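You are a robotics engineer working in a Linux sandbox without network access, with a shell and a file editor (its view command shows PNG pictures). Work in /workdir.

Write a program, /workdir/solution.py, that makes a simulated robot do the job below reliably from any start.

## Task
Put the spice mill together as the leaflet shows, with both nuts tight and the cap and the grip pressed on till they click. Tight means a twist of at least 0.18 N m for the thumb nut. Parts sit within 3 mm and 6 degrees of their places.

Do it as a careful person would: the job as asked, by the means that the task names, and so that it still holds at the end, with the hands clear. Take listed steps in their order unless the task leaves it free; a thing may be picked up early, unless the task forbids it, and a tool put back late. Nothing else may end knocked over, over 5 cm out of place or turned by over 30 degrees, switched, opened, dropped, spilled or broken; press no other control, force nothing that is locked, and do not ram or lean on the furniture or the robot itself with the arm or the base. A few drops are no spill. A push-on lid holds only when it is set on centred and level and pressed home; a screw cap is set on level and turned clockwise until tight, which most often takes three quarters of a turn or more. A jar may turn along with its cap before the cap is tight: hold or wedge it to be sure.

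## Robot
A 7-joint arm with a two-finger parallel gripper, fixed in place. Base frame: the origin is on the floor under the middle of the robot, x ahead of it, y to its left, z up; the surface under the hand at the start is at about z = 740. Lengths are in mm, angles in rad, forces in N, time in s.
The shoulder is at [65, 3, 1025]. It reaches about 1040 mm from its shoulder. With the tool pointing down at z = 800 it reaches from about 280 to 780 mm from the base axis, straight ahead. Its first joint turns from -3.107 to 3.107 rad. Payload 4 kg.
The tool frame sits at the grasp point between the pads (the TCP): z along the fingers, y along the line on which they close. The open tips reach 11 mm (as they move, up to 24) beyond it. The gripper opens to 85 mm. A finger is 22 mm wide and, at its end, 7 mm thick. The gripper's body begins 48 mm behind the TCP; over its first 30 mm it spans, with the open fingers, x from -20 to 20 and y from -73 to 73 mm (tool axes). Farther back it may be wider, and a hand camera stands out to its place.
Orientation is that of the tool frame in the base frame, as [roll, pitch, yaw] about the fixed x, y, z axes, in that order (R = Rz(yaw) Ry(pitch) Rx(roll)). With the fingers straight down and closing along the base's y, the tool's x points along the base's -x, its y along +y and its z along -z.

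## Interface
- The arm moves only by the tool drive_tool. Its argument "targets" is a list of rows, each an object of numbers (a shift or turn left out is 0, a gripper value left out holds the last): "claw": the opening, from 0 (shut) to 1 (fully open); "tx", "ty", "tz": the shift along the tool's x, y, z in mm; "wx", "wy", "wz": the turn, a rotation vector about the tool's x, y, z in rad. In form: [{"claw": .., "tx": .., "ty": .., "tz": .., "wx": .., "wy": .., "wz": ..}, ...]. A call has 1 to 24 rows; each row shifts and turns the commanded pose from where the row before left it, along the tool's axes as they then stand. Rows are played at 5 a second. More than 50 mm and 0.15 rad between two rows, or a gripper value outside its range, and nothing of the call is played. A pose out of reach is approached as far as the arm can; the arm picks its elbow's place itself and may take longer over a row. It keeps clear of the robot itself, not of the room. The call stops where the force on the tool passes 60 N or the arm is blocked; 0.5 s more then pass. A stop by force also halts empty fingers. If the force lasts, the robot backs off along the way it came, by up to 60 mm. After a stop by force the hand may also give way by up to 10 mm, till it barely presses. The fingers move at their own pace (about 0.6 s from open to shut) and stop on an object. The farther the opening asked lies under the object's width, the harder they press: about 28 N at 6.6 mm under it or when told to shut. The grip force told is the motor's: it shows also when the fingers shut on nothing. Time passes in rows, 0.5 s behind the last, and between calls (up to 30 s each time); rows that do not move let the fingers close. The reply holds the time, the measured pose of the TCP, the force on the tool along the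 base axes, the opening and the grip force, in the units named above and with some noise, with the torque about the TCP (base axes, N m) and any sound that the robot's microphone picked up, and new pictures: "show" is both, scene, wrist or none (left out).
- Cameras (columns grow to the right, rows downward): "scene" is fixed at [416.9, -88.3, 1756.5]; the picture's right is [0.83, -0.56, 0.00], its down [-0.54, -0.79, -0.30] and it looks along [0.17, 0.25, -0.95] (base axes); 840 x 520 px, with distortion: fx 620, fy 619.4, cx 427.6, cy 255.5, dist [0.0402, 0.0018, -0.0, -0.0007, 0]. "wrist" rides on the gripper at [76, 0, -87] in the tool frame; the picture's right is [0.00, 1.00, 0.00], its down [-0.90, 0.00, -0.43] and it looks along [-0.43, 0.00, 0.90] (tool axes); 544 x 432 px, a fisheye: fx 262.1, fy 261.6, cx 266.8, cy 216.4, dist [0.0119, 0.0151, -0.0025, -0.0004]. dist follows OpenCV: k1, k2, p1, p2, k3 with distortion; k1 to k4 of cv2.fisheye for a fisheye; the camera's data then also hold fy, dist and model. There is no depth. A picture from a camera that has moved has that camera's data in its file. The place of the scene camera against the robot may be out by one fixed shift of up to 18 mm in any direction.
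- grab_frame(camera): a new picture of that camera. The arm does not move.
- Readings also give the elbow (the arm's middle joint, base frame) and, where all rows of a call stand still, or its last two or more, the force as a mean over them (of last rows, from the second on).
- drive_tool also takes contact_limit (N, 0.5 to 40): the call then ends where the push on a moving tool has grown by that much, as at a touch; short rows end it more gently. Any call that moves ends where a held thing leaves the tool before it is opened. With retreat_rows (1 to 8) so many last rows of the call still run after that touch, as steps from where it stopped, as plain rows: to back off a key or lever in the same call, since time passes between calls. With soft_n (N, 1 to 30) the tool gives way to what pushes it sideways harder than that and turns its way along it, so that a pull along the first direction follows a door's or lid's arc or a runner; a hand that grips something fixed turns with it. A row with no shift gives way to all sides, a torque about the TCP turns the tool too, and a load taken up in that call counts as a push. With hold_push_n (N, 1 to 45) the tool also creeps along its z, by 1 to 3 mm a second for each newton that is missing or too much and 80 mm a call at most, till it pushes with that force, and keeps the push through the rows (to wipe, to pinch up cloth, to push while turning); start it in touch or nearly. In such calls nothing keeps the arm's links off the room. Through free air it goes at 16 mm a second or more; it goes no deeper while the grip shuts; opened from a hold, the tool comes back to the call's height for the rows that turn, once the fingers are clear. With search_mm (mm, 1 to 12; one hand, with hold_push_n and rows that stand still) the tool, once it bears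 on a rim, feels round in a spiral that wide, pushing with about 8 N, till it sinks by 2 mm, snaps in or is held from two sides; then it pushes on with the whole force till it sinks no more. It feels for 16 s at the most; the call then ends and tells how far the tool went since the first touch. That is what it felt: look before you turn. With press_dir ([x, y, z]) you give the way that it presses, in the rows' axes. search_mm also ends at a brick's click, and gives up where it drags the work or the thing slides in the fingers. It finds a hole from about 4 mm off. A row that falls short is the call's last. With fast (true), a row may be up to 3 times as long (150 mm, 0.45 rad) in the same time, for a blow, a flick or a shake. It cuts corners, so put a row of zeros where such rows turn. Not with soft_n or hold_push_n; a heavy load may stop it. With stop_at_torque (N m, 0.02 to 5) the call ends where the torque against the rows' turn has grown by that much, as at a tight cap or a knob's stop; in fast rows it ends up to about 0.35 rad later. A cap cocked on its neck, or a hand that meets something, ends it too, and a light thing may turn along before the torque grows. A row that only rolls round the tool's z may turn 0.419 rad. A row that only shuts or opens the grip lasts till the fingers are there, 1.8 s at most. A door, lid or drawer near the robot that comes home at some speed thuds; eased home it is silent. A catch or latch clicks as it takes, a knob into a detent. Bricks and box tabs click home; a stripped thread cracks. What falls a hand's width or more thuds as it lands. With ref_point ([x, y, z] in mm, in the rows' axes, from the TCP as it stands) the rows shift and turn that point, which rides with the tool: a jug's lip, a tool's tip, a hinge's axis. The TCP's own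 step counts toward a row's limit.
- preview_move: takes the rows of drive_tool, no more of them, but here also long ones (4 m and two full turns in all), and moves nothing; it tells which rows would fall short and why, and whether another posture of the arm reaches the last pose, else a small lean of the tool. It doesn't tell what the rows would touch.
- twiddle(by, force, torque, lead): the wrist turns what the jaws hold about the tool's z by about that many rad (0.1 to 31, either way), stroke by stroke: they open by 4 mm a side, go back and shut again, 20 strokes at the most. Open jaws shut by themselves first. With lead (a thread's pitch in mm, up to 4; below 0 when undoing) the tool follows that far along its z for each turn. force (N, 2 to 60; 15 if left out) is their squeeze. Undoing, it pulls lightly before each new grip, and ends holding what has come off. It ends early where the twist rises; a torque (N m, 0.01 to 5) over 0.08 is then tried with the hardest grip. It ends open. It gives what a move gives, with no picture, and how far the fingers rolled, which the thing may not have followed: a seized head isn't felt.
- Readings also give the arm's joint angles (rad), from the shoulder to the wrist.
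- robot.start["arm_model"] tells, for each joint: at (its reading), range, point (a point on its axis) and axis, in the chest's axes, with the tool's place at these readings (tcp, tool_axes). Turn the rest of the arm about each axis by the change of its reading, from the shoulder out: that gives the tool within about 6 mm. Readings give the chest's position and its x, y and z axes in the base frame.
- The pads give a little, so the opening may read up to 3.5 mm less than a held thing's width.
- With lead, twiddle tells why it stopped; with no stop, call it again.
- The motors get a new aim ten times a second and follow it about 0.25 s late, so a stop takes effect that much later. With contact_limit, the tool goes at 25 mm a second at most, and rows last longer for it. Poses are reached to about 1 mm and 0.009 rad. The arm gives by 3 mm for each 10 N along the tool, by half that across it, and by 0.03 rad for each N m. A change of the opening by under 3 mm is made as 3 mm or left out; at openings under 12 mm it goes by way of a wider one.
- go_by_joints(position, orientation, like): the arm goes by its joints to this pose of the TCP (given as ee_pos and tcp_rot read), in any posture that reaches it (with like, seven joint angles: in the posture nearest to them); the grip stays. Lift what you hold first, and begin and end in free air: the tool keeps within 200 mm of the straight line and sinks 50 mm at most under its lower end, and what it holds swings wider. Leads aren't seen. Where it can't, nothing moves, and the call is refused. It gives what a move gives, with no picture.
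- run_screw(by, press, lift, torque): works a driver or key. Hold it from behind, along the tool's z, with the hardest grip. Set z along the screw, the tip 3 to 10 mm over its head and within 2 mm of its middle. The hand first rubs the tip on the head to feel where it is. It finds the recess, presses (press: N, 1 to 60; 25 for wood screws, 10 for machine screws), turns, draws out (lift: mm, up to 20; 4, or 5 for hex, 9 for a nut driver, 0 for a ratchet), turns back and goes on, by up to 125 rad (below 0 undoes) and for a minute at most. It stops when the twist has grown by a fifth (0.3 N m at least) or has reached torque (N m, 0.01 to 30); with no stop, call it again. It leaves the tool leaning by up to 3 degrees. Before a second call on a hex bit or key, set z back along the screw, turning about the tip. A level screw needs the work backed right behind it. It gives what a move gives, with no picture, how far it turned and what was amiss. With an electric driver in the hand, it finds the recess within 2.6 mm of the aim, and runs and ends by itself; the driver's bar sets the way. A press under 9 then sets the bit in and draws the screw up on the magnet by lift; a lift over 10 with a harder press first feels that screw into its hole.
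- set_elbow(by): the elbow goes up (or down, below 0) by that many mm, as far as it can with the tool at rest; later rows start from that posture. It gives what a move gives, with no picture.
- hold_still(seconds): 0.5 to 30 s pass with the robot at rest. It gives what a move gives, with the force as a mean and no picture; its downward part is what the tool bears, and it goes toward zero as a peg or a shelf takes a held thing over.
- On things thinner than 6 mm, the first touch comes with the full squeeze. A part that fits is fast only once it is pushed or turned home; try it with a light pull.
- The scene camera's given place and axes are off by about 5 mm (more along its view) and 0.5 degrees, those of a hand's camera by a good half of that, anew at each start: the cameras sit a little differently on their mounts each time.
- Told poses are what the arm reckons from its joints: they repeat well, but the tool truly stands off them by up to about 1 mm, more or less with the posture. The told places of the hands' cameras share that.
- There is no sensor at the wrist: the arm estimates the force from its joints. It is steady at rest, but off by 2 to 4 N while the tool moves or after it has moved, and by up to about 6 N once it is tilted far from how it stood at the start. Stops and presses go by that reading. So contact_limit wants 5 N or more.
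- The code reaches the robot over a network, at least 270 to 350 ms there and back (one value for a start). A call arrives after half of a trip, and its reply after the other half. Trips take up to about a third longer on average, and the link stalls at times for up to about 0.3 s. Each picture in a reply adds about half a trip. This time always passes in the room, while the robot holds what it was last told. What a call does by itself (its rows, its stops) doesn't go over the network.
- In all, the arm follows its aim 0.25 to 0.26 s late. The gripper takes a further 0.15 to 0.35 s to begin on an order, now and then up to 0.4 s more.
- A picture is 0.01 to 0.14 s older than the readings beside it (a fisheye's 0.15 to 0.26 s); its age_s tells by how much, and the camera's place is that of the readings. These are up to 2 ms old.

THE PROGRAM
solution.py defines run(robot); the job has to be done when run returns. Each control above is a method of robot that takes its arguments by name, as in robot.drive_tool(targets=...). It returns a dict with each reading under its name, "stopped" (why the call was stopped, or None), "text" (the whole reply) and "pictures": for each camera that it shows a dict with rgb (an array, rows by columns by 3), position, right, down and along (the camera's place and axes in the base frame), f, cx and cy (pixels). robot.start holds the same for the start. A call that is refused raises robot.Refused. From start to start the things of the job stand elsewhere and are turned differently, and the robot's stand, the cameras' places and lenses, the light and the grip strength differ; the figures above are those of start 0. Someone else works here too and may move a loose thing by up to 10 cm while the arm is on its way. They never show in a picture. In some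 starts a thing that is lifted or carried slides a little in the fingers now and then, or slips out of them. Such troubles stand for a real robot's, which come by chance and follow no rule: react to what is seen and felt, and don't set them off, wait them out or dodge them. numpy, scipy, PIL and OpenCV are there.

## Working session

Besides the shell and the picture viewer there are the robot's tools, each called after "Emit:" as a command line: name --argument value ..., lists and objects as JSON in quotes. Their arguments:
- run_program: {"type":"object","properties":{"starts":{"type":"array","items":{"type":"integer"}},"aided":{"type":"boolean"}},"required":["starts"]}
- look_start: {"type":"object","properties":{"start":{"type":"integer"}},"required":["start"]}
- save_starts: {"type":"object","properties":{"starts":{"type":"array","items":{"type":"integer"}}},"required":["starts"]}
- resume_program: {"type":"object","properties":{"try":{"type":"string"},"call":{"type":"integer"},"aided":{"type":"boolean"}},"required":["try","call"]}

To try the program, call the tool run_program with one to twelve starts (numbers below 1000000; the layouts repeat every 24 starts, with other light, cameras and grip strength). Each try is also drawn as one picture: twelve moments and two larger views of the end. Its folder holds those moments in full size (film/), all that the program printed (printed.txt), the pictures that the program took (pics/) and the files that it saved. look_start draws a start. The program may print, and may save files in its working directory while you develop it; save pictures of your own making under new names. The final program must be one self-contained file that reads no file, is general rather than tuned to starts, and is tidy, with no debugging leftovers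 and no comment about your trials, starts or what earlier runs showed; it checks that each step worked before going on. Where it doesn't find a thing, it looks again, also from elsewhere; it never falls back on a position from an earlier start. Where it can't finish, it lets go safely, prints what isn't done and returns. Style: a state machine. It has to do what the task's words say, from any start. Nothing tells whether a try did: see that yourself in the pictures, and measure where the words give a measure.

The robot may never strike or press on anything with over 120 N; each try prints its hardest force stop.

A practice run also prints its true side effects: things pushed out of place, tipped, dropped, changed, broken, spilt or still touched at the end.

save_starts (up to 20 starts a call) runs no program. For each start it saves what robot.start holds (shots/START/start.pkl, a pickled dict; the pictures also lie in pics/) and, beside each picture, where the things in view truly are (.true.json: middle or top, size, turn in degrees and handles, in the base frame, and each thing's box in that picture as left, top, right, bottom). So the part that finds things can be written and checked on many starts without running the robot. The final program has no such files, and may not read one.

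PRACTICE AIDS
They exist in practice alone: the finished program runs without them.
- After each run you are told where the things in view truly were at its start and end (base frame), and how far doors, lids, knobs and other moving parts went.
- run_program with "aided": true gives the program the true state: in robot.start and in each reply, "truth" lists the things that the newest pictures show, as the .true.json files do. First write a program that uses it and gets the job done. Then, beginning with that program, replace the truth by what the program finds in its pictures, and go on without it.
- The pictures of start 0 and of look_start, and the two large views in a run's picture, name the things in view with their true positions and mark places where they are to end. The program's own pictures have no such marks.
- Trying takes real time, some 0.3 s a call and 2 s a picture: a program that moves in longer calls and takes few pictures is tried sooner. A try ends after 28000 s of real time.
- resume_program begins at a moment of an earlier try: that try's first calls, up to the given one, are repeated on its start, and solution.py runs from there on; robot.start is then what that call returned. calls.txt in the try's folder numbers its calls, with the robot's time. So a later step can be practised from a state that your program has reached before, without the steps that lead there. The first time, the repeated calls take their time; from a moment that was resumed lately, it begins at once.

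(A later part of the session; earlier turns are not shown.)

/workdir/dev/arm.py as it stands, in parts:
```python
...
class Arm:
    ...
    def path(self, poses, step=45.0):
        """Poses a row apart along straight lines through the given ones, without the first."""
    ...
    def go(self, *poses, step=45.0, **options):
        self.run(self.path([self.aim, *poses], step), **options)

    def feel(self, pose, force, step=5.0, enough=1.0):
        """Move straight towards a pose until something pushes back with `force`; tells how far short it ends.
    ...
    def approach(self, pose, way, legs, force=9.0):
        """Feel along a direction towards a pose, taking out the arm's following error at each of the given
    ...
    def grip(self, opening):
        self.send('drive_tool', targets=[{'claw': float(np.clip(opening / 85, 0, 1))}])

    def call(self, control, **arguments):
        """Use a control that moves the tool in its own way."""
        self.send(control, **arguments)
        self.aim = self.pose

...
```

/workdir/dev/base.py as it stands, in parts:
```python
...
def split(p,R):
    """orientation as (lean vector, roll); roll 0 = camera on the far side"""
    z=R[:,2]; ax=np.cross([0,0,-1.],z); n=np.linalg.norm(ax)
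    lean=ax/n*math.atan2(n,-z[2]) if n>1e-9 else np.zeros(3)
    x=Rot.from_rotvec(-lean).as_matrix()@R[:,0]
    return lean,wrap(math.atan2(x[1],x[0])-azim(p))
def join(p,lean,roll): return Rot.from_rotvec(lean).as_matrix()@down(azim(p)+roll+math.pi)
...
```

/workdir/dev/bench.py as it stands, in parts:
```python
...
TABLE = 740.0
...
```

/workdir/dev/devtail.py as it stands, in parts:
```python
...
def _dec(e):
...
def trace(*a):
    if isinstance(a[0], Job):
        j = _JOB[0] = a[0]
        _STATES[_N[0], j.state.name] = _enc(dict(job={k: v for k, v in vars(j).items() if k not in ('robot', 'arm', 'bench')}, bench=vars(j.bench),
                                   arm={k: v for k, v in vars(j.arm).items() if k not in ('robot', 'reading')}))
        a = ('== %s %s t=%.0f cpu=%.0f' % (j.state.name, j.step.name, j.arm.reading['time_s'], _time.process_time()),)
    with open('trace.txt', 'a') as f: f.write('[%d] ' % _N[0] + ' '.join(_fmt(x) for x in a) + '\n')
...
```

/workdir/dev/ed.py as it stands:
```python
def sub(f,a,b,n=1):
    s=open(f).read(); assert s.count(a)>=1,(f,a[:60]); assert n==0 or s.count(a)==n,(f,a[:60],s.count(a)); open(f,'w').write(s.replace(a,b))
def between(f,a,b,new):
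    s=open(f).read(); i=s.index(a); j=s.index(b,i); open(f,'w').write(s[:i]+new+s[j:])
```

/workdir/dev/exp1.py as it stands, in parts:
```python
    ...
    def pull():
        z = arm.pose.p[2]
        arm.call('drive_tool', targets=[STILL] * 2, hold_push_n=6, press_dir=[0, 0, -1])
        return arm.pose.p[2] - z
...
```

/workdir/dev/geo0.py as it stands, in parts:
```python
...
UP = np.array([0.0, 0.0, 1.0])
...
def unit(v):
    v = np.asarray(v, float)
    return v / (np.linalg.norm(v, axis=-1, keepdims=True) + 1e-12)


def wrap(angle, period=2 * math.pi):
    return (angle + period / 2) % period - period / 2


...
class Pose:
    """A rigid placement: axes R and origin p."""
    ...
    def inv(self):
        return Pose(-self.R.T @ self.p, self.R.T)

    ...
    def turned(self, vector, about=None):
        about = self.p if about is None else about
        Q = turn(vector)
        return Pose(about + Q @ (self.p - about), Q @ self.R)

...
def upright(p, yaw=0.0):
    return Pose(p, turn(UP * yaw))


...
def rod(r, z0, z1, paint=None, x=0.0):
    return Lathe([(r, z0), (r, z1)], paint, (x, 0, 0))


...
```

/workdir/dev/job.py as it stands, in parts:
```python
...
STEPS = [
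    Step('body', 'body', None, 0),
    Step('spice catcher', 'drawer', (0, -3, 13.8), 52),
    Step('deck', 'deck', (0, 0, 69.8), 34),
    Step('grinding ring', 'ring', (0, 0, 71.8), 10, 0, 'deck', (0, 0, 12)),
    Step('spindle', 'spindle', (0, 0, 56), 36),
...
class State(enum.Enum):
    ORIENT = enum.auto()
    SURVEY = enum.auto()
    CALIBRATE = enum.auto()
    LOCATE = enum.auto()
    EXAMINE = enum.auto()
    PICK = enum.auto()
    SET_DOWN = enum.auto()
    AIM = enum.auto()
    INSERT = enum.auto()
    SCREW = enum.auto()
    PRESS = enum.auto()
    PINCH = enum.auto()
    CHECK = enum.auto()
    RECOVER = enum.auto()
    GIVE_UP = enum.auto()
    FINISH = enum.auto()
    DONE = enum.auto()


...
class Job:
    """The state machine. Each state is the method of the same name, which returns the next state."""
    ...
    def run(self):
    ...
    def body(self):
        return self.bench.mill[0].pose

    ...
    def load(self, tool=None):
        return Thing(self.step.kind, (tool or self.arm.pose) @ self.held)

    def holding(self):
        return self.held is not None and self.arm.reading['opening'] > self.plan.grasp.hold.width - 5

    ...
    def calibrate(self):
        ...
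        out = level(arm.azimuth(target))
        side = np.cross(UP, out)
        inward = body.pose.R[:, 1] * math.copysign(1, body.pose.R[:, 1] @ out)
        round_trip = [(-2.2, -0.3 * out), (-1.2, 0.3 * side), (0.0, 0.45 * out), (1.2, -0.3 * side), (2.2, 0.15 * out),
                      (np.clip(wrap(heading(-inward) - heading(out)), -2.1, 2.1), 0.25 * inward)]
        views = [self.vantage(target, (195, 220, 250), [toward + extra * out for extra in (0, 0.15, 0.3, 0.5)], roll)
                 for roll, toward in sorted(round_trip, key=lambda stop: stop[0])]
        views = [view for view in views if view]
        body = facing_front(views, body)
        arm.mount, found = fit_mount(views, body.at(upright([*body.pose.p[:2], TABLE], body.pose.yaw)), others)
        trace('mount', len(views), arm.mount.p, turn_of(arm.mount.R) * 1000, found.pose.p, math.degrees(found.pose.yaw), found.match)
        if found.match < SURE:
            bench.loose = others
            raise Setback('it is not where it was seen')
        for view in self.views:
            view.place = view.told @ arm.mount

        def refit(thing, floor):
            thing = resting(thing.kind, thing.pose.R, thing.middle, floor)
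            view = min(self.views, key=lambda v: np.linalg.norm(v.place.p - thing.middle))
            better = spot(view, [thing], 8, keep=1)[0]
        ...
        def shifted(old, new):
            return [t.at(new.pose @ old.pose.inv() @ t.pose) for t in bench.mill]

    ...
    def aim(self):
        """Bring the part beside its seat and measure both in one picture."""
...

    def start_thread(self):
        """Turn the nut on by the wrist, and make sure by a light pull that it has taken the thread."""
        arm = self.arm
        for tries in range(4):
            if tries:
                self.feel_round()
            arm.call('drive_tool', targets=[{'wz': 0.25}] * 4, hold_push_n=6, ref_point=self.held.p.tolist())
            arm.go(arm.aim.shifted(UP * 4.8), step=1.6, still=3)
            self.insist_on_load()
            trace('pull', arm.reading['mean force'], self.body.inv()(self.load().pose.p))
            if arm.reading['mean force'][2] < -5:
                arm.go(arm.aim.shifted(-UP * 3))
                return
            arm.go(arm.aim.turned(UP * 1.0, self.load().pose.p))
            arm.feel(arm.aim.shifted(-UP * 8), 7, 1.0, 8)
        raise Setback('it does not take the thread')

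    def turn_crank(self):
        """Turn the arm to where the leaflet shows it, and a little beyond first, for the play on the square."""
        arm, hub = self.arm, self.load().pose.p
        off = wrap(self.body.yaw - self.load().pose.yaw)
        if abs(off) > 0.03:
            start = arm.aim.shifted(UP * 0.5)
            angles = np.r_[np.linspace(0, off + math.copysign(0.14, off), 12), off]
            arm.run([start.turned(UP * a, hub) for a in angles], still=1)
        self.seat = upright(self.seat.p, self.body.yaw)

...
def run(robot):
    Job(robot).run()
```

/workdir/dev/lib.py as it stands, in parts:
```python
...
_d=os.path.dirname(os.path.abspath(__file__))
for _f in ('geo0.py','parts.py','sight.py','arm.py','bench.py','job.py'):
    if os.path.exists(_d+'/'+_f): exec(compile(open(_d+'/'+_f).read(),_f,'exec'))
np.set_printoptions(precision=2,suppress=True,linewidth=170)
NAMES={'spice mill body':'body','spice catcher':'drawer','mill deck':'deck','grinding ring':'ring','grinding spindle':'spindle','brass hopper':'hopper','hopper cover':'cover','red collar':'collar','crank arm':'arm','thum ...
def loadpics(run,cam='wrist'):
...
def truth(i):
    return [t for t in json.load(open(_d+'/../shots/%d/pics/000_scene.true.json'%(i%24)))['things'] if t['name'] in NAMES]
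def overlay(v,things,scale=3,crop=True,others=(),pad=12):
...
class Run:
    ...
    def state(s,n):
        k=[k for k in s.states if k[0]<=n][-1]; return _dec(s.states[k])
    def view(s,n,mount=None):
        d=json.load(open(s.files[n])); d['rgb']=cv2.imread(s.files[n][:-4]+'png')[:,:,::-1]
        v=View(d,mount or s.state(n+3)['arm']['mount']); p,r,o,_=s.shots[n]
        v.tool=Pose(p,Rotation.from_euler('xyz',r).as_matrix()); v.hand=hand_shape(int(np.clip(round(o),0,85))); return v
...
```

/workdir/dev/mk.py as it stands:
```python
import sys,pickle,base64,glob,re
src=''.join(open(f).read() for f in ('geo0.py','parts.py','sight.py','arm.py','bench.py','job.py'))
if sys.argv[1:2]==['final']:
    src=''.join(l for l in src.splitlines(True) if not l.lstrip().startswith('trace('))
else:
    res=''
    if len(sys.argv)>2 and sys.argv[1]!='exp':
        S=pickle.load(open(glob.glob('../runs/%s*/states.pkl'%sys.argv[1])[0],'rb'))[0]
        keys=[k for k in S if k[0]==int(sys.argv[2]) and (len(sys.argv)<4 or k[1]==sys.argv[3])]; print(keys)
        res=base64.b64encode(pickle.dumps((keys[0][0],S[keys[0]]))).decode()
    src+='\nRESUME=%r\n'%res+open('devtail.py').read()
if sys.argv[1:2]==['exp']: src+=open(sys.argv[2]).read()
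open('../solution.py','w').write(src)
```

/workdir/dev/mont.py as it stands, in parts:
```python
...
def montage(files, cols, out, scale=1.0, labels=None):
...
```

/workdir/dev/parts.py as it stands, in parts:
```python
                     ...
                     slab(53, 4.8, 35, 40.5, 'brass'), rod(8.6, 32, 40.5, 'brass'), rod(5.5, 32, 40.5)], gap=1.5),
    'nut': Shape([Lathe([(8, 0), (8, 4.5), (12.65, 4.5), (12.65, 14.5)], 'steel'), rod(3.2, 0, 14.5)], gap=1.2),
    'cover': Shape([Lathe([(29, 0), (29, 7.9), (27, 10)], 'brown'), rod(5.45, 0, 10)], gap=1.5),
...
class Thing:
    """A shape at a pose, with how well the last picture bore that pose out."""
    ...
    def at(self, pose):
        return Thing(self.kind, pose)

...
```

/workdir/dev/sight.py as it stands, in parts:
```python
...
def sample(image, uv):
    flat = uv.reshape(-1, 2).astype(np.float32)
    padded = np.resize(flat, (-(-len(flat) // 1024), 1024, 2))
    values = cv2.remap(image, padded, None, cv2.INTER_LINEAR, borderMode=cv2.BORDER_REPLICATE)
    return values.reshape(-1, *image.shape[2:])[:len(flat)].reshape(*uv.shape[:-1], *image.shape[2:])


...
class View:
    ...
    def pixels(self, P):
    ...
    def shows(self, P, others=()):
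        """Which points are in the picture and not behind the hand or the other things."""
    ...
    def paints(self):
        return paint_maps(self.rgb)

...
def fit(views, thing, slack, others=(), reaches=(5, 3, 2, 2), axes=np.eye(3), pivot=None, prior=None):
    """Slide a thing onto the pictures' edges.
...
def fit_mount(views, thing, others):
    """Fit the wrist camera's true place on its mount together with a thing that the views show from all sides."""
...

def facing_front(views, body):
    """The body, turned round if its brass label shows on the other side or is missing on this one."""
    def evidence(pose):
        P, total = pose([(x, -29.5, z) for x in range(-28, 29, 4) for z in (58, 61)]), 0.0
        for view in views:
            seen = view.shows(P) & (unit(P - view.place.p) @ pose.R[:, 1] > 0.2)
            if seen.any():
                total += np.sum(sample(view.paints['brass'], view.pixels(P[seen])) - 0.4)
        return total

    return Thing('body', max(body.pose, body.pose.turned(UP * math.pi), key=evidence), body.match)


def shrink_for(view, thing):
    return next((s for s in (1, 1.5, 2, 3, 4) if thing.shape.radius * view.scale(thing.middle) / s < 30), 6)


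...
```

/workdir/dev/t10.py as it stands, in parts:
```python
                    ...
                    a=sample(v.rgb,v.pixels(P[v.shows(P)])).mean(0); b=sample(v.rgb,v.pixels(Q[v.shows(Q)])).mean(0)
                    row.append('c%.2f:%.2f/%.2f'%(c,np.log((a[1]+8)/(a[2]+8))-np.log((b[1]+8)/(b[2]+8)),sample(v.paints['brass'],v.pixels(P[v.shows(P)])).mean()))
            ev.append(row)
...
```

View /workdir/dev/m2.png

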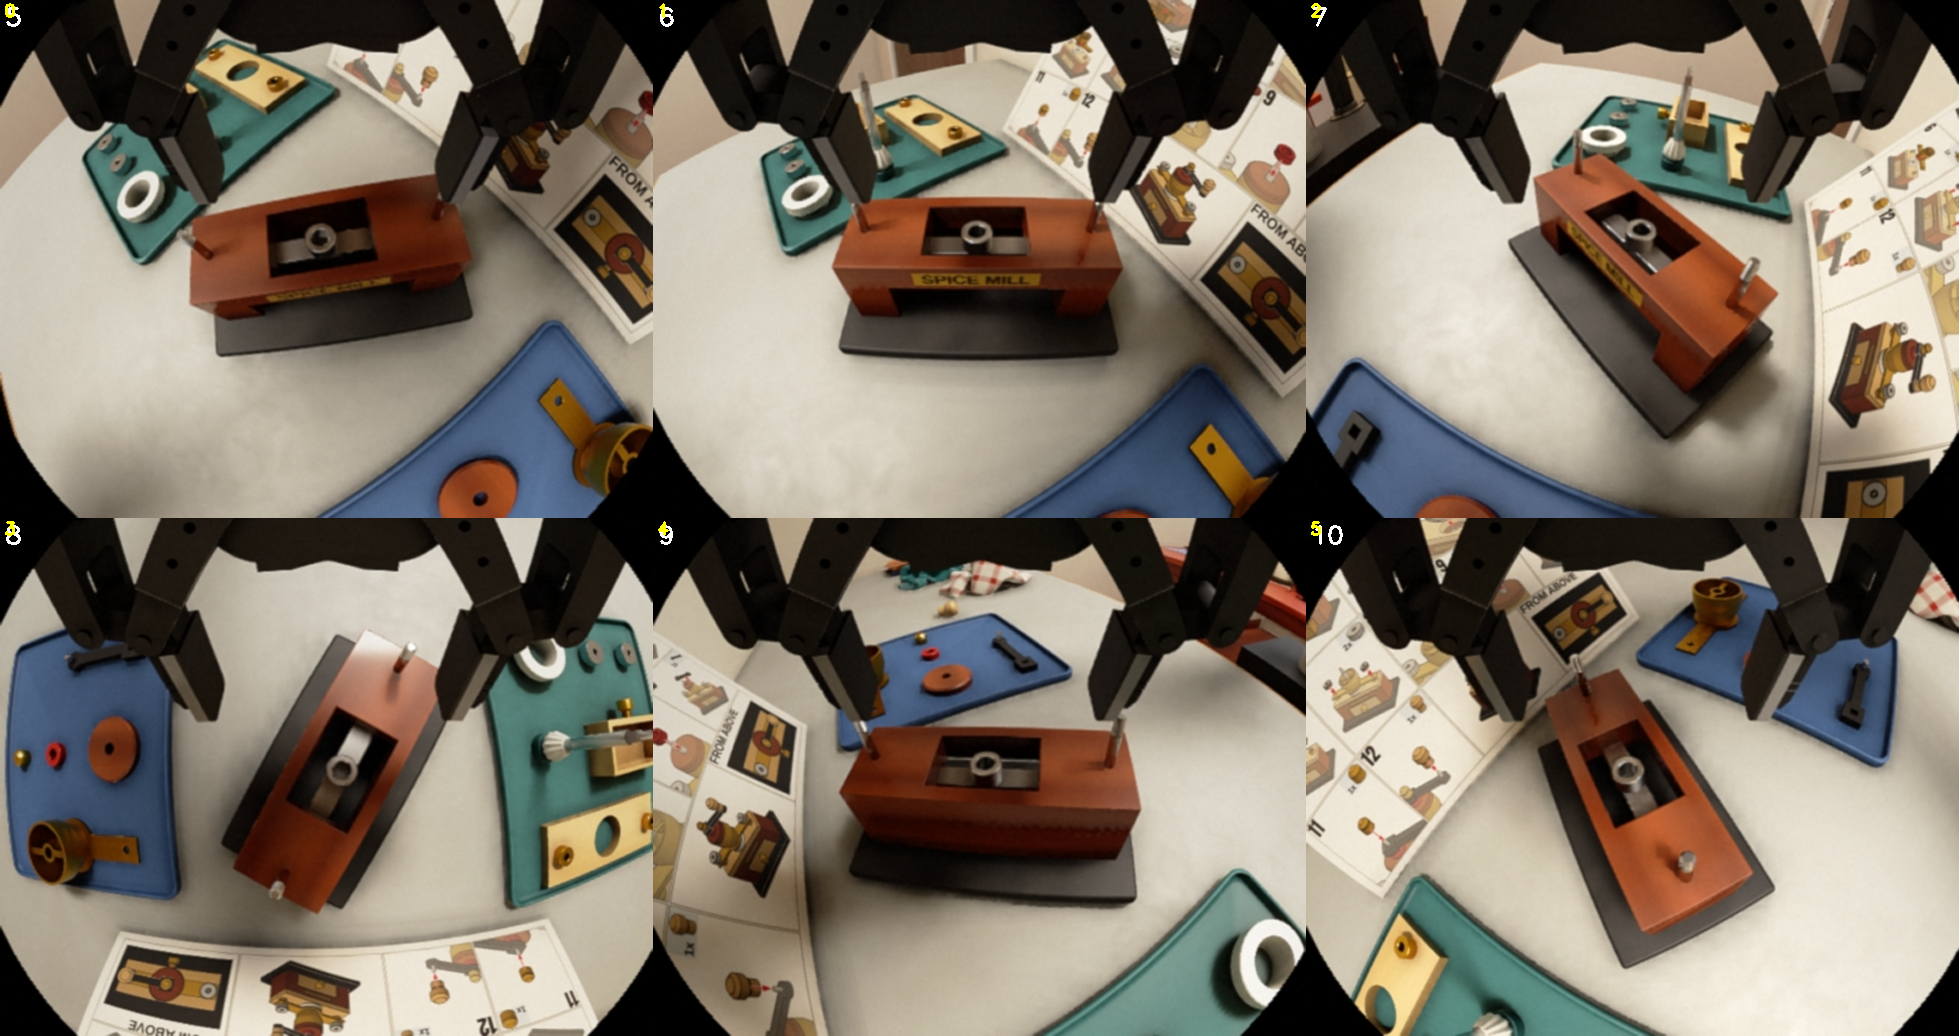

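```bash
cd /workdir/dev && cat > t13.py <<'EOF'
from lib import *
for d in sorted(glob.glob('../runs/01[3-7]*')):
    name=os.path.basename(d)
    try: r=Run(name)
    except Exception as e: print(name,'--'); continue
    ks=list(r.states); i=[k[1] for k in ks].index('CALIBRATE') if 'CALIBRATE' in [k[1] for k in ks] else None
    if i is None or i+1>=len(ks): continue
    a,b=ks[i][0],ks[i+1][0]
    st=_dec(r.states[ks[i]]); body=[t for t in st['bench']['loose'] if t.kind=='body'][0]
    views=[r.view(n,Pose()) for n in r.files if a<n<=b]
    ty=[t for t in truth(int(name.split('start')[1])) if t['name']=='spice mill body'][0]
    yaw=math.radians(ty['turn'] if 'turn' in ty else ty['turned'])
    pose=body.pose if abs(wrap(body.pose.yaw-yaw))<1 else body.pose.turned(UP*math.pi)
    out=[]
    for p in (pose,pose.turned(UP*math.pi)):
        L=p([(x,-29.5,z) for x in range(-28,29,2) for z in (57,59.5,62)]); W=p([(s*x,-29.5,z) for s in (-1,1) for x in range(42,72,2) for z in (57,59.5,62)])
        o=[]
        for v in views:
            f=unit(L.mean(0)-v.place.p)@p.R[:,1]
            sl,sw=v.shows(L),v.shows(W)
            if f>0.1 and sl.any() and sw.any():
                g=lambda P:(lambda c:np.log((c[:,1]+8)/(c[:,0]+8)))(sample(v.rgb,v.pixels(P)))
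                o.append('%.2f:%.2f/%.2f'%(f,np.median(g(L[sl]))-np.median(g(W[sw])),sample(v.paints['brass'],v.pixels(L[sl])).mean()))
        out.append(' '.join(o))
    print(name,'F',out[0],'| B',out[1])
EOF
python t13.py 2>&1 | cut -c1-200
```

```text
Traceback (most recent call last):
  File "/workdir/dev/t13.py", line 9, in <module>
    st=_dec(r.states[ks[i]]); body=[t for t in st['bench']['loose'] if t.kind=='body'][0]
       ^^^^
NameError: name '_dec' is not defined
```

```bash
cd /workdir/dev && sed -i 's/^from lib import \*/from lib import *\nfrom lib import _dec/' t13.py && python -c "
from lib import *
print(truth(0)[0])" && python t13.py 2>&1 | cut -c1-200
```

```text
{'name': 'spice mill body', 'centre': [618.0, 80.0, 792.0], 'size': [190.0, 110.0, 104.0], 'yaw': -61.0, 'tilt': 0, 'foot_top_z': [740.0, 843.0], 'box': [423, 244, 535, 334]}
Traceback (most recent call last):
  File "/workdir/dev/t13.py", line 13, in <module>
    yaw=math.radians(ty['turn'] if 'turn' in ty else ty['turned'])
                                                     ~~^^^^^^^^^^
KeyError: 'turned'
```

```bash
cd /workdir/dev && sed -i "s/ty\['turn'\] if 'turn' in ty else ty\['turned'\]/ty['yaw']/" t13.py && python t13.py 2>&1 | cut -c1-200
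```

```text
013_start0 F  | B 0.12:-0.17/0.00
013_start3 F 0.24:0.29/0.27 0.48:0.09/0.98 | B 0.58:0.04/0.00
013_start9 F 0.36:0.19/0.70 | B 
014_start0 F  | B 0.12:-0.09/0.00
014_start1 F  | B 0.17:0.03/0.04 0.12:-0.19/0.05
014_start3 F 0.24:0.27/0.34 0.49:0.08/0.98 | B 0.58:0.05/0.00
014_start5 F 0.24:0.03/0.08 0.40:0.24/0.74 | B 0.13:-0.01/0.00 0.50:-0.04/0.01
014_start7 F 0.58:0.30/0.99 | B 0.24:-0.38/0.02 0.49:0.03/0.00
014_start9 F 0.36:0.18/0.67 | B 
015_start1 F  | B 0.16:0.01/0.04 0.51:0.01/0.07 0.12:-0.14/0.03
015_start2 F 0.33:0.47/0.99 0.28:0.32/0.92 | B 
015_start4 F 0.42:0.30/0.88 0.11:0.18/0.36 | B 0.22:-0.30/0.00
015_start5 F 0.24:0.03/0.08 0.54:0.16/0.84 0.40:0.24/0.71 | B 0.14:-0.01/0.00 0.50:-0.03/0.01
015_start6 F 0.21:0.94/0.00 0.58:0.11/0.54 | B 0.52:0.02/0.00 0.55:0.02/0.01 0.27:-0.15/0.13
015_start7 F 0.58:0.29/0.99 | B 0.24:-0.40/0.02 0.56:-0.02/0.10 0.50:0.02/0.01
015_start8 F 0.22:0.17/0.60 0.57:0.10/0.87 | B 0.55:0.02/0.00 0.54:0.00/0.01 0.21:-0.14/0.05
015_start9 F 0.43:0.13/0.77 0.36:0.17/0.61 | B 
016_start0 F 0.43:0.30/0.62 | B 0.12:-0.34/0.00
016_start5 F 0.25:0.04/0.07 0.54:0.23/0.97 0.40:0.34/0.87 | B 0.14:-0.03/0.00 0.50:-0.06/0.01
016_start7 F 0.59:0.31/1.00 | B 0.23:-0.37/0.02 0.55:-0.06/0.09 0.49:0.02/0.01
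017_start10 F 0.23:0.84/0.00 0.55:0.46/0.12 0.38:0.19/0.12 | B 0.56:0.03/0.06
017_start11 F 0.43:0.38/1.00 0.55:0.26/1.00 0.36:0.55/1.00 | B 0.19:-0.05/0.00 0.57:-0.04/0.05
017_start12 --
017_start13 F  | B 0.26:0.02/0.04 0.49:-0.01/0.02
017_start14 --
017_start15 --
017_start16 F 0.36:0.58/1.00 0.19:-0.02/0.29 | B 0.11:-0.08/0.00
017_start17 F 0.51:-0.20/0.05 0.11:0.02/0.00 | B 
017_start18 --
017_start19 --
017_start20 F 0.20:0.63/0.83 0.55:0.26/1.00 0.53:0.16/1.00 | B 0.58:0.03/0.00 0.17:-0.07/0.01
017_start21 --
```

```bash
cd /workdir/dev && cat > t13.py <<'EOF'
from lib import *
from lib import _dec
for d in sorted(glob.glob('../runs/01[5-7]*')):
    name=os.path.basename(d)
    try: r=Run(name)
    except Exception as e: continue
    ks=list(r.states); i=[k[1] for k in ks].index('CALIBRATE') if 'CALIBRATE' in [k[1] for k in ks] else None
    if i is None or i+1>=len(ks): continue
    a,b=ks[i][0],ks[i+1][0]
    st=_dec(r.states[ks[i+1]]); body=[t for t in st['bench']['loose'] if t.kind=='body'][0]
    views=[r.view(n,st['arm']['mount']) for n in r.files if a<n<=b]
    ty=[t for t in truth(int(name.split('start')[1])) if t['name']=='spice mill body'][0]
    yaw=math.radians(ty['yaw'])
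    pose=body.pose if abs(wrap(body.pose.yaw-yaw))<1 else body.pose.turned(UP*math.pi)
    out=[]
    for p in (pose,pose.turned(UP*math.pi)):
        L=p([(x,-29.5,z) for x in range(-30,31,2) for z in (56,58,60,62)]); W=p([(s*x,-29.5,z) for s in (-1,1) for x in range(42,72,2) for z in (56,58,60,62)])
        o=[]
        for v in views:
            f=unit(L.mean(0)-v.place.p)@p.R[:,1]
            sl,sw=v.shows(L),v.shows(W)
            if f>0.1 and sl.any() and sw.any():
                g=lambda P:(lambda c:np.log((c[:,1]+8)/(c[:,0]+8)))(sample(v.rgb,v.pixels(P)))
                h=lambda P:(lambda c:(c[:,1]-c[:,2])/(c[:,0]-c[:,2]+12))(sample(v.rgb,v.pixels(P)))
                o.append('%.2f:%.2f/%.2f'%(f,np.median(g(L[sl]))-np.median(g(W[sw])),np.median(h(L[sl]))-np.median(h(W[sw]))))
        out.append(' '.join(o))
    print(name[2:].replace('_start','-'),'F',out[0],'| B',out[1])
EOF
python t13.py 2>&1 | cut -c1-200
```

```text
5-1 F  | B 0.15:0.04/-0.00 0.50:-0.00/-0.02 0.12:-0.09/-0.01
5-2 F 0.32:0.49/0.32 0.26:0.48/0.30 | B 
5-4 F 0.41:0.50/0.33 0.12:0.34/0.23 | B 0.21:-0.23/-0.04
5-5 F 0.20:0.49/0.33 0.52:0.31/0.36 0.37:0.56/0.35 | B 0.14:-0.05/-0.02 0.51:-0.01/-0.00
5-6 F 0.23:0.71/0.31 0.60:0.17/0.30 | B 0.50:0.04/-0.00 0.53:0.00/-0.00 0.25:-0.03/-0.00
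5-7 F 0.57:0.29/0.26 0.10:0.27/0.21 | B 0.21:-0.09/-0.03 0.54:0.10/0.01 0.48:0.10/0.01
5-8 F 0.21:0.65/0.31 0.55:0.11/0.31 | B 0.54:0.02/-0.01 0.53:0.00/-0.00 0.20:-0.04/-0.01
5-9 F 0.41:0.51/0.32 0.34:0.48/0.30 | B 
6-0 F 0.45:0.38/0.36 | B 0.11:-0.47/-0.06
6-5 F 0.21:0.44/0.32 0.52:0.31/0.35 0.38:0.56/0.35 | B 0.14:-0.02/-0.01 0.50:-0.04/-0.01
6-7 F 0.59:0.32/0.27 0.11:0.34/0.23 | B 0.20:-0.08/-0.03 0.53:0.13/0.01 0.47:0.07/0.00
7-10 F 0.26:0.64/0.30 0.58:0.29/0.29 0.39:0.31/0.30 | B 0.54:0.03/0.01
7-11 F 0.43:0.38/0.30 0.55:0.27/0.30 0.35:0.56/0.31 | B 0.19:-0.05/-0.01 0.56:-0.03/-0.00
7-13 F  | B 0.25:0.01/0.00 0.47:-0.01/-0.01
7-16 F 0.36:0.58/0.31 0.16:0.42/0.28 | B 0.12:-0.22/0.02
7-17 F 0.47:0.42/0.36 | B 
7-20 F 0.21:0.63/0.30 0.55:0.26/0.32 0.53:0.17/0.31 | B 0.58:0.02/-0.00 0.16:-0.06/-0.00
```

```bash
cd /workdir/dev && cat > e5.py <<'EOF'
from ed import *
between('sight.py', 'def facing_front(', 'def shrink_for(', '''def faces_right_way(views, body):
    """Whether the body's front is where its pose says: the label there is yellower than the wood beside it."""
    def yellowness(view, P):
        red, green, blue = sample(view.rgb, view.pixels(P)).T
        return np.median((green - blue) / (red - blue + 12))

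    def evidence(pose):
        label, wood = (pose([(side * x, -29.5, z) for side in (-1, 1) for x in xs for z in (56, 58, 60, 62)])
                       for xs in (range(1, 31, 2), range(42, 72, 2)))
        total = 0.0
        for view in views:
            facing = unit(label.mean(0) - view.place.p) @ pose.R[:, 1]
            seen = [P[view.shows(P)] for P in (label, wood)]
            if facing > 0.1 and all(map(len, seen)):
                total += facing * (yellowness(view, seen[0]) - yellowness(view, seen[1]) - 0.14)
        return total

    return evidence(body.pose) > evidence(body.pose.turned(UP * math.pi))


''')
sub('job.py', """        body = facing_front(views, body)
        arm.mount, found = fit_mount(views, body.at(upright([*body.pose.p[:2], TABLE], body.pose.yaw)), others)
""", """        arm.mount, found = fit_mount(views, body.at(upright([*body.pose.p[:2], TABLE], body.pose.yaw)), others)
        if not faces_right_way(views, found):
            arm.mount, found = fit_mount(views, found.at(found.pose.turned(UP * math.pi)), others)
""")
EOF
python e5.py; cat > t14.py <<'EOF'
from lib import *
ims=[]
for name,n in (('016_start7',28),('015_start4',103),('015_start5',123),('017_start11',103),('016_start5',28),('015_start2',112)):
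    r=Run(name); v=r.view(n); j=r.state(n-1)['job']; j2=r.state(n+1)['job']
    T=Thing('nut',v.tool@j2['held'])
    uv=v.pixels(T.middle).astype(int)
    raw=cv2.resize(v.rgb[uv[1]-42:uv[1]+42,uv[0]-42:uv[0]+42,::-1].clip(0,255).astype(np.uint8),None,fx=5,fy=5,interpolation=cv2.INTER_CUBIC)
    im=overlay(v,[T],5,False)[::-1,::-1][(uv[1]-42)*5:(uv[1]+42)*5,(uv[0]-42)*5:(uv[0]+42)*5]
    ims+=[raw[::-1,::-1].copy(),im[::-1,::-1].copy()]
montage(ims,4,'m1.png')
EOF
python t14.py
```

```text
(no output)
```

View /workdir/dev/m1.png

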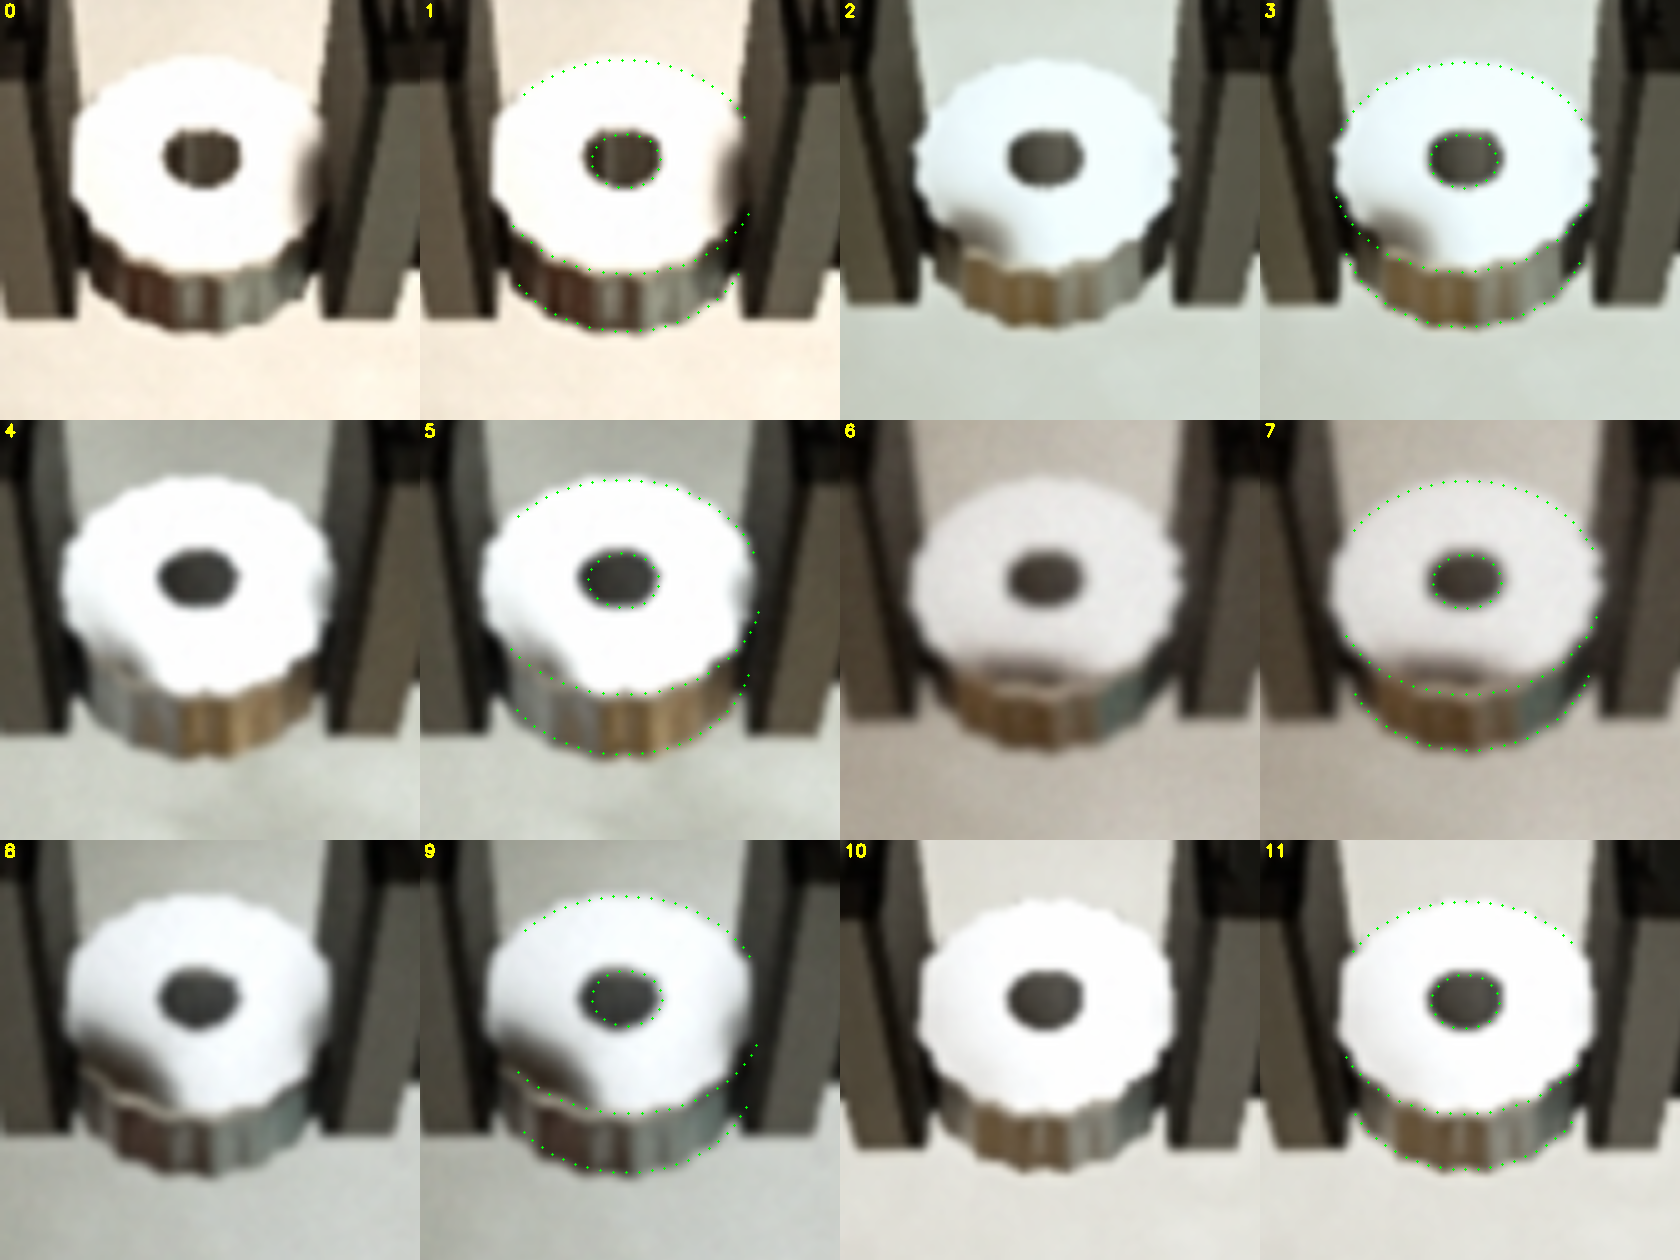

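```bash
cd /workdir/dev && cat > e5.py <<'EOF'
from ed import *
sub('parts.py', "(12.65, 14.5)], 'steel'), rod(3.2, 0, 14.5)]", "(12.65, 14.5)], 'steel'), rod(3.6, 0, 14.5)]")
between('job.py', "    def start_thread(self):", "    def turn_crank(self):", '''    def takes_thread(self):
        """Turn the nut on by the wrist, and tell whether it then resists a light pull."""
        arm = self.arm
        arm.call('drive_tool', targets=[{'wz': 0.25}] * 4, hold_push_n=6, ref_point=self.held.p.tolist())
        height = arm.pose.p[2]
        for rise in (4.8, 1.5, 1.5, 1.5):
            arm.go(arm.aim.shifted(UP * rise), step=1.6, still=3)
            trace('pull', arm.reading['mean force'], arm.pose.p[2] - height)
            if arm.reading['mean force'][2] < -5.5:
                arm.go(arm.aim.shifted(-UP * 2.5))
                return True
            if arm.pose.p[2] > height + 2.5:
                break
        return False

''')
EOF
python e5.py; cat > exp2.py <<'EOF'

STEPS[1:] = [STEPS[6]]
MAX_CALLS = 400
def _true(r, name):
    return [t for t in r.get('truth', []) if t['name'] == name]
def _insert(self):
    arm = self.arm
    for k, (dx, dy) in enumerate(((0, 0), (0.8, 0), (-0.8, 0), (0, 0.8), (0, -0.8), (1.5, 0), (-1.5, 0), (0, 1.5), (0, -1.5), (0, 0), (2.2, 0), (0, -2.2), (0, 0))):
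        if k:
            arm.go(arm.aim.shifted(UP * 16), step=8, still=2); arm.aim = arm.pose
            if self.aim() is not State.INSERT: trace('EXP tilted', self.held.tilt, self.held.p); return State.DONE
        t = self.seat.shifted(UP * 6 + self.body.R @ (dx, dy, 0)) @ self.held.inv()
        arm.feel(t.shifted(UP * 14), 9, 10); arm.approach(t, -UP, (9, 5))
        arm.feel(t.shifted(-UP * 3.5), 7, 1.0, 8)
        at = self.body.inv()(self.load().pose.p) + (68, 0, 0)
        arm.run([], still=2, show='wrist'); v = arm.view()
        nut = min(_true(arm.reading, 'thumb nut'), key=lambda n: np.linalg.norm(n['centre'] - arm.pose.p))
        f = fit([v], self.load(), (1, 1, 0.01, 0.01, 0.05, 0.01), axes=arm.pose.R)
        ok = self.takes_thread()
        trace('EXP', dx, dy, 'held', self.held.p, 'at', at, 'true z', nut['centre'][2], 'tilt', nut['tilt'], 'seen', v.tool.R.T @ (f.middle - (v.tool @ self.held)(f.shape.middle)), 'OK' if ok else 'no')
        if ok:
            arm.call('drive_tool', targets=[{'wz': -0.25}] * 7, ref_point=self.held.p.tolist())
            z = arm.pose.p[2]
            arm.go(arm.aim.shifted(UP * 4), step=1.5, still=3)
            if arm.reading['mean force'][2] < -5.5: trace('EXP stuck'); arm.call('twiddle', by=-8, force=15, lead=-1.0); arm.grip(0)
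        if not self.holding(): break
    return State.DONE
Job.insert = _insert
EOF
python mk.py exp exp2.py
```

```text
(no output)
```

Emit:
run_program --starts '[5,7,11,17,10]' --aided true

```text
start 5: the program ran to its end; ended at 198 s after 75 calls; force stops 0; side effects: mill nut is still touched; picture: runs/018_start5/film.png
truly, at the start (base frame, mm): spice mill body middle [612.0, -139.0, 792.0], turned -153.0 degrees; spice catcher middle [661.0, 185.0, 762.0], turned -95.0 degrees; mill deck middle [753.0, 138.0, 756.0], turned -95.0 degrees; grinding ring middle [567.0, 93.0, 755.0], turned -95.0 degrees; grinding spindle middle [651.0, 76.0, 805.0], turned -95.0 degrees; brass hopper middle [744.0, -370.0, 767.0], turned -90.0 degrees; hopper cover middle [654.0, -310.0, 750.0], turned -90.0 degrees; red collar middle [654.0, -390.0, 750.0], turned -90.0 degrees; crank arm middle [562.0, -329.0, 756.0], turned -90.0 degrees; thumb nut middle [579.0, 232.0, 752.0], turned -95.0 degrees; thumb nut middle [574.0, 170.0, 752.0], turned -95.0 degrees; spindle cap middle [654.0, -450.0, 753.0], turned -90.0 degrees; crank grip middle [623.0, -456.0, 758.0], turned 54.0 degrees
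truly, at the end (base frame, mm): spice mill body middle [545.0, -110.0, 792.0], turned -103.0 degrees; spice catcher middle [661.0, 185.0, 762.0], turned -95.0 degrees; mill deck middle [753.0, 138.0, 756.0], turned -95.0 degrees; grinding ring middle [567.0, 93.0, 755.0], turned -95.0 degrees; grinding spindle middle [651.0, 76.0, 805.0], turned -95.0 degrees; brass hopper middle [744.0, -370.0, 767.0], turned -90.0 degrees; hopper cover middle [654.0, -310.0, 750.0], turned -90.0 degrees; red collar middle [654.0, -390.0, 750.0], turned -90.0 degrees; crank arm middle [562.0, -329.0, 756.0], turned -90.0 degrees; thumb nut middle [579.0, 232.0, 752.0], turned -95.0 degrees; thumb nut middle [511.0, -31.0, 864.0], turned -111.0 degrees; spindle cap middle [654.0, -450.0, 753.0], turned -90.0 degrees; crank grip middle [623.0, -456.0, 758.0], turned 54.0 degrees; teal mill tray middle [662.0, 145.0, 749.0], turned -95.0 degrees; blue mill tray middle [652.0, -370.0, 746.0], turned -90.0 degrees; spice mill leaflet middle [928.0, -125.0, 873.0], turned -90.0 degrees

start 7: the program ran to its end; ended at 274 s after 109 calls; force stops 0; side effects: mill nut is still touched; picture: runs/018_start7/film.png
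truly, at the start (base frame, mm): spice mill body middle [684.0, -18.0, 792.0], turned 164.0 degrees; spice catcher middle [668.0, 259.0, 762.0], turned -92.0 degrees; mill deck middle [762.0, 215.0, 756.0], turned -92.0 degrees; grinding ring middle [578.0, 162.0, 755.0], turned -92.0 degrees; grinding spindle middle [662.0, 149.0, 805.0], turned -92.0 degrees; brass hopper middle [744.0, -270.0, 767.0], turned -90.0 degrees; hopper cover middle [654.0, -210.0, 750.0], turned -90.0 degrees; red collar middle [654.0, -290.0, 750.0], turned -90.0 degrees; crank arm middle [572.0, -277.0, 756.0], turned -73.0 degrees; thumb nut middle [584.0, 302.0, 752.0], turned -92.0 degrees; thumb nut middle [581.0, 240.0, 752.0], turned -92.0 degrees; spindle cap middle [654.0, -350.0, 753.0], turned -90.0 degrees; crank grip middle [483.0, -322.0, 753.0], turned 141.0 degrees; blue mill tray middle [652.0, -270.0, 746.0], turned -90.0 degrees; tea towel middle [442.0, -599.0, 764.0], its own corners [[556.0, -615.0, 741.0], [463.0, -570.0, 741.0], [324.0, -645.0, 741.0], [390.0, -558.0, 741.0]], 19% lying open
truly, at the end (base frame, mm): spice mill body middle [564.0, -20.0, 792.0], turned -92.0 degrees; spice catcher middle [668.0, 259.0, 762.0], turned -92.0 degrees; mill deck middle [762.0, 215.0, 756.0], turned -92.0 degrees; grinding ring middle [578.0, 162.0, 755.0], turned -92.0 degrees; grinding spindle middle [662.0, 149.0, 805.0], turned -92.0 degrees; brass hopper middle [744.0, -270.0, 767.0], turned -90.0 degrees; hopper cover middle [654.0, -210.0, 750.0], turned -90.0 degrees; red collar middle [654.0, -290.0, 750.0], turned -90.0 degrees; crank arm middle [572.0, -277.0, 756.0], turned -73.0 degrees; thumb nut middle [584.0, 302.0, 752.0], turned -92.0 degrees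; thumb nut middle [518.0, 50.0, 865.0], turned -114.0 degrees; spindle cap middle [654.0, -350.0, 753.0], turned -90.0 degrees; crank grip middle [483.0, -322.0, 753.0], turned 141.0 degrees; teal mill tray middle [670.0, 218.0, 749.0], turned -92.0 degrees; blue mill tray middle [652.0, -270.0, 746.0], turned -90.0 degrees; spice mill leaflet middle [927.0, -11.0, 873.0], turned -89.0 degrees

start 11: the program ran to its end; ended at 132 s after 41 calls; force stops 0; side effects: mill nut is still touched; picture: runs/018_start11/film.png
truly, at the start (base frame, mm): spice mill body middle [608.0, -87.0, 792.0], turned -166.0 degrees; spice catcher middle [640.0, 205.0, 762.0], turned -82.0 degrees; mill deck middle [741.0, 179.0, 756.0], turned -82.0 degrees; grinding ring middle [570.0, 93.0, 755.0], turned -82.0 degrees; grinding spindle middle [655.0, 96.0, 805.0], turned -82.0 degrees; brass hopper middle [744.0, -370.0, 767.0], turned -90.0 degrees; hopper cover middle [654.0, -310.0, 750.0], turned -90.0 degrees; red collar middle [654.0, -390.0, 750.0], turned -90.0 degrees; crank arm middle [606.0, -557.0, 751.0], turned -120.0 degrees; thumb nut middle [550.0, 232.0, 752.0], turned -82.0 degrees; thumb nut middle [559.0, 171.0, 752.0], turned -82.0 degrees; spindle cap middle [654.0, -450.0, 753.0], turned -90.0 degrees; crank grip middle [540.0, -419.0, 759.0], turned 2.0 degrees
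truly, at the end (base frame, mm): spice mill body middle [553.0, -101.0, 792.0], turned -102.0 degrees; spice catcher middle [640.0, 205.0, 762.0], turned -82.0 degrees; mill deck middle [741.0, 179.0, 756.0], turned -82.0 degrees; grinding ring middle [570.0, 93.0, 755.0], turned -82.0 degrees; grinding spindle middle [655.0, 96.0, 805.0], turned -82.0 degrees; brass hopper middle [744.0, -370.0, 767.0], turned -90.0 degrees; hopper cover middle [654.0, -310.0, 750.0], turned -90.0 degrees; red collar middle [654.0, -390.0, 750.0], turned -90.0 degrees; crank arm middle [606.0, -557.0, 751.0], turned -120.0 degrees; thumb nut middle [550.0, 232.0, 752.0], turned -82.0 degrees; thumb nut middle [517.0, -24.0, 864.0], turned -110.0 degrees; spindle cap middle [654.0, -450.0, 753.0], turned -90.0 degrees; crank grip middle [540.0, -419.0, 759.0], turned 2.0 degrees; teal mill tray middle [650.0, 166.0, 749.0], turned -82.0 degrees; blue mill tray middle [652.0, -370.0, 746.0], turned -90.0 degrees; spice mill leaflet middle [918.0, -109.0, 873.0], turned -91.0 degrees

start 17: the program ran to its end; ended at 136 s after 42 calls; force stops 0; side effects: mill nut is still touched; picture: runs/018_start17/film.png
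truly, at the start (base frame, mm): spice mill body middle [633.0, 71.0, 792.0], turned -47.0 degrees; spice catcher middle [657.0, 384.0, 762.0], turned -90.0 degrees; mill deck middle [754.0, 345.0, 756.0], turned -90.0 degrees; grinding ring middle [572.0, 283.0, 755.0], turned -90.0 degrees; grinding spindle middle [657.0, 274.0, 805.0], turned -90.0 degrees; brass hopper middle [757.0, -190.0, 767.0], turned -85.0 degrees; hopper cover middle [663.0, -138.0, 750.0], turned -85.0 degrees; red collar middle [669.0, -217.0, 750.0], turned -85.0 degrees; crank arm middle [562.0, -237.0, 756.0], turned -89.0 degrees; thumb nut middle [571.0, 423.0, 752.0], turned -90.0 degrees; thumb nut middle [572.0, 361.0, 752.0], turned -90.0 degrees; spindle cap middle [674.0, -277.0, 753.0], turned -85.0 degrees; crank grip middle [491.0, -243.0, 753.0], turned -89.0 degrees
truly, at the end (base frame, mm): spice mill body middle [548.0, 72.0, 792.0], turned -82.0 degrees; spice catcher middle [657.0, 384.0, 762.0], turned -90.0 degrees; mill deck middle [754.0, 345.0, 756.0], turned -90.0 degrees; grinding ring middle [572.0, 283.0, 755.0], turned -90.0 degrees; grinding spindle middle [657.0, 274.0, 805.0], turned -90.0 degrees; brass hopper middle [757.0, -190.0, 767.0], turned -85.0 degrees; hopper cover middle [663.0, -138.0, 750.0], turned -85.0 degrees; red collar middle [669.0, -217.0, 750.0], turned -85.0 degrees; crank arm middle [562.0, -237.0, 756.0], turned -89.0 degrees; thumb nut middle [488.0, 131.0, 865.0], turned -133.0 degrees; thumb nut middle [572.0, 361.0, 752.0], turned -90.0 degrees; spindle cap middle [674.0, -277.0, 753.0], turned -85.0 degrees; crank grip middle [491.0, -243.0, 753.0], turned -89.0 degrees; teal mill tray middle [662.0, 344.0, 749.0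], turned -90.0 degrees; blue mill tray middle [666.0, -198.0, 746.0], turned -85.0 degrees; spice mill leaflet middle [927.0, 80.0, 873.0], turned -90.0 degrees

start 10: the program ran to its end; ended at 421 s after 178 calls; force stops 0; side effects: mill nut is still touched; picture: runs/018_start10/film.png
truly, at the start (base frame, mm): spice mill body middle [681.0, -11.0, 792.0], turned -31.0 degrees; spice catcher middle [651.0, 280.0, 762.0], turned -83.0 degrees; mill deck middle [752.0, 253.0, 756.0], turned -83.0 degrees; grinding ring middle [579.0, 170.0, 755.0], turned -83.0 degrees; grinding spindle middle [665.0, 171.0, 805.0], turned -83.0 degrees; brass hopper middle [744.0, -270.0, 767.0], turned -90.0 degrees; hopper cover middle [654.0, -210.0, 750.0], turned -90.0 degrees; red collar middle [654.0, -290.0, 750.0], turned -90.0 degrees; crank arm middle [562.0, -229.0, 756.0], turned -90.0 degrees; thumb nut middle [561.0, 309.0, 752.0], turned -83.0 degrees; thumb nut middle [569.0, 247.0, 752.0], turned -83.0 degrees; spindle cap middle [654.0, -350.0, 753.0], turned -90.0 degrees; crank grip middle [580.0, -455.0, 753.0], turned -31.0 degrees; tea towel middle [442.0, -599.0, 764.0], its own corners [[556.0, -615.0, 741.0], [463.0, -570.0, 741.0], [324.0, -645.0, 741.0], [390.0, -558.0, 741.0]], 19% lying open
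truly, at the end (base frame, mm): spice mill body middle [558.0, -12.0, 792.0], turned -92.0 degrees; spice catcher middle [651.0, 280.0, 762.0], turned -83.0 degrees; mill deck middle [752.0, 253.0, 756.0], turned -83.0 degrees; grinding ring middle [579.0, 170.0, 755.0], turned -83.0 degrees; grinding spindle middle [665.0, 171.0, 805.0], turned -83.0 degrees; brass hopper middle [744.0, -270.0, 767.0], turned -90.0 degrees; hopper cover middle [654.0, -210.0, 750.0], turned -90.0 degrees; red collar middle [654.0, -290.0, 750.0], turned -90.0 degrees; crank arm middle [562.0, -229.0, 756.0], turned -90.0 degrees; thumb nut middle [561.0, 309.0, 752.0], turned -83.0 degrees; thumb nut middle [562.0, 54.0, 854.0], turned -157.0 degrees; spindle cap middle [654.0, -350.0, 753.0], turned -90.0 degrees; crank grip middle [580.0, -455.0, 753.0], turned -31.0 degrees; teal mill tray middle [661.0, 241.0, 749.0], turned -83.0 degrees; blue mill tray middle [652.0, -270.0, 746.0], turned -90.0 degrees; spice mill leaflet middle [927.0, -20.0, 873.0], turned -90.0 degrees
```

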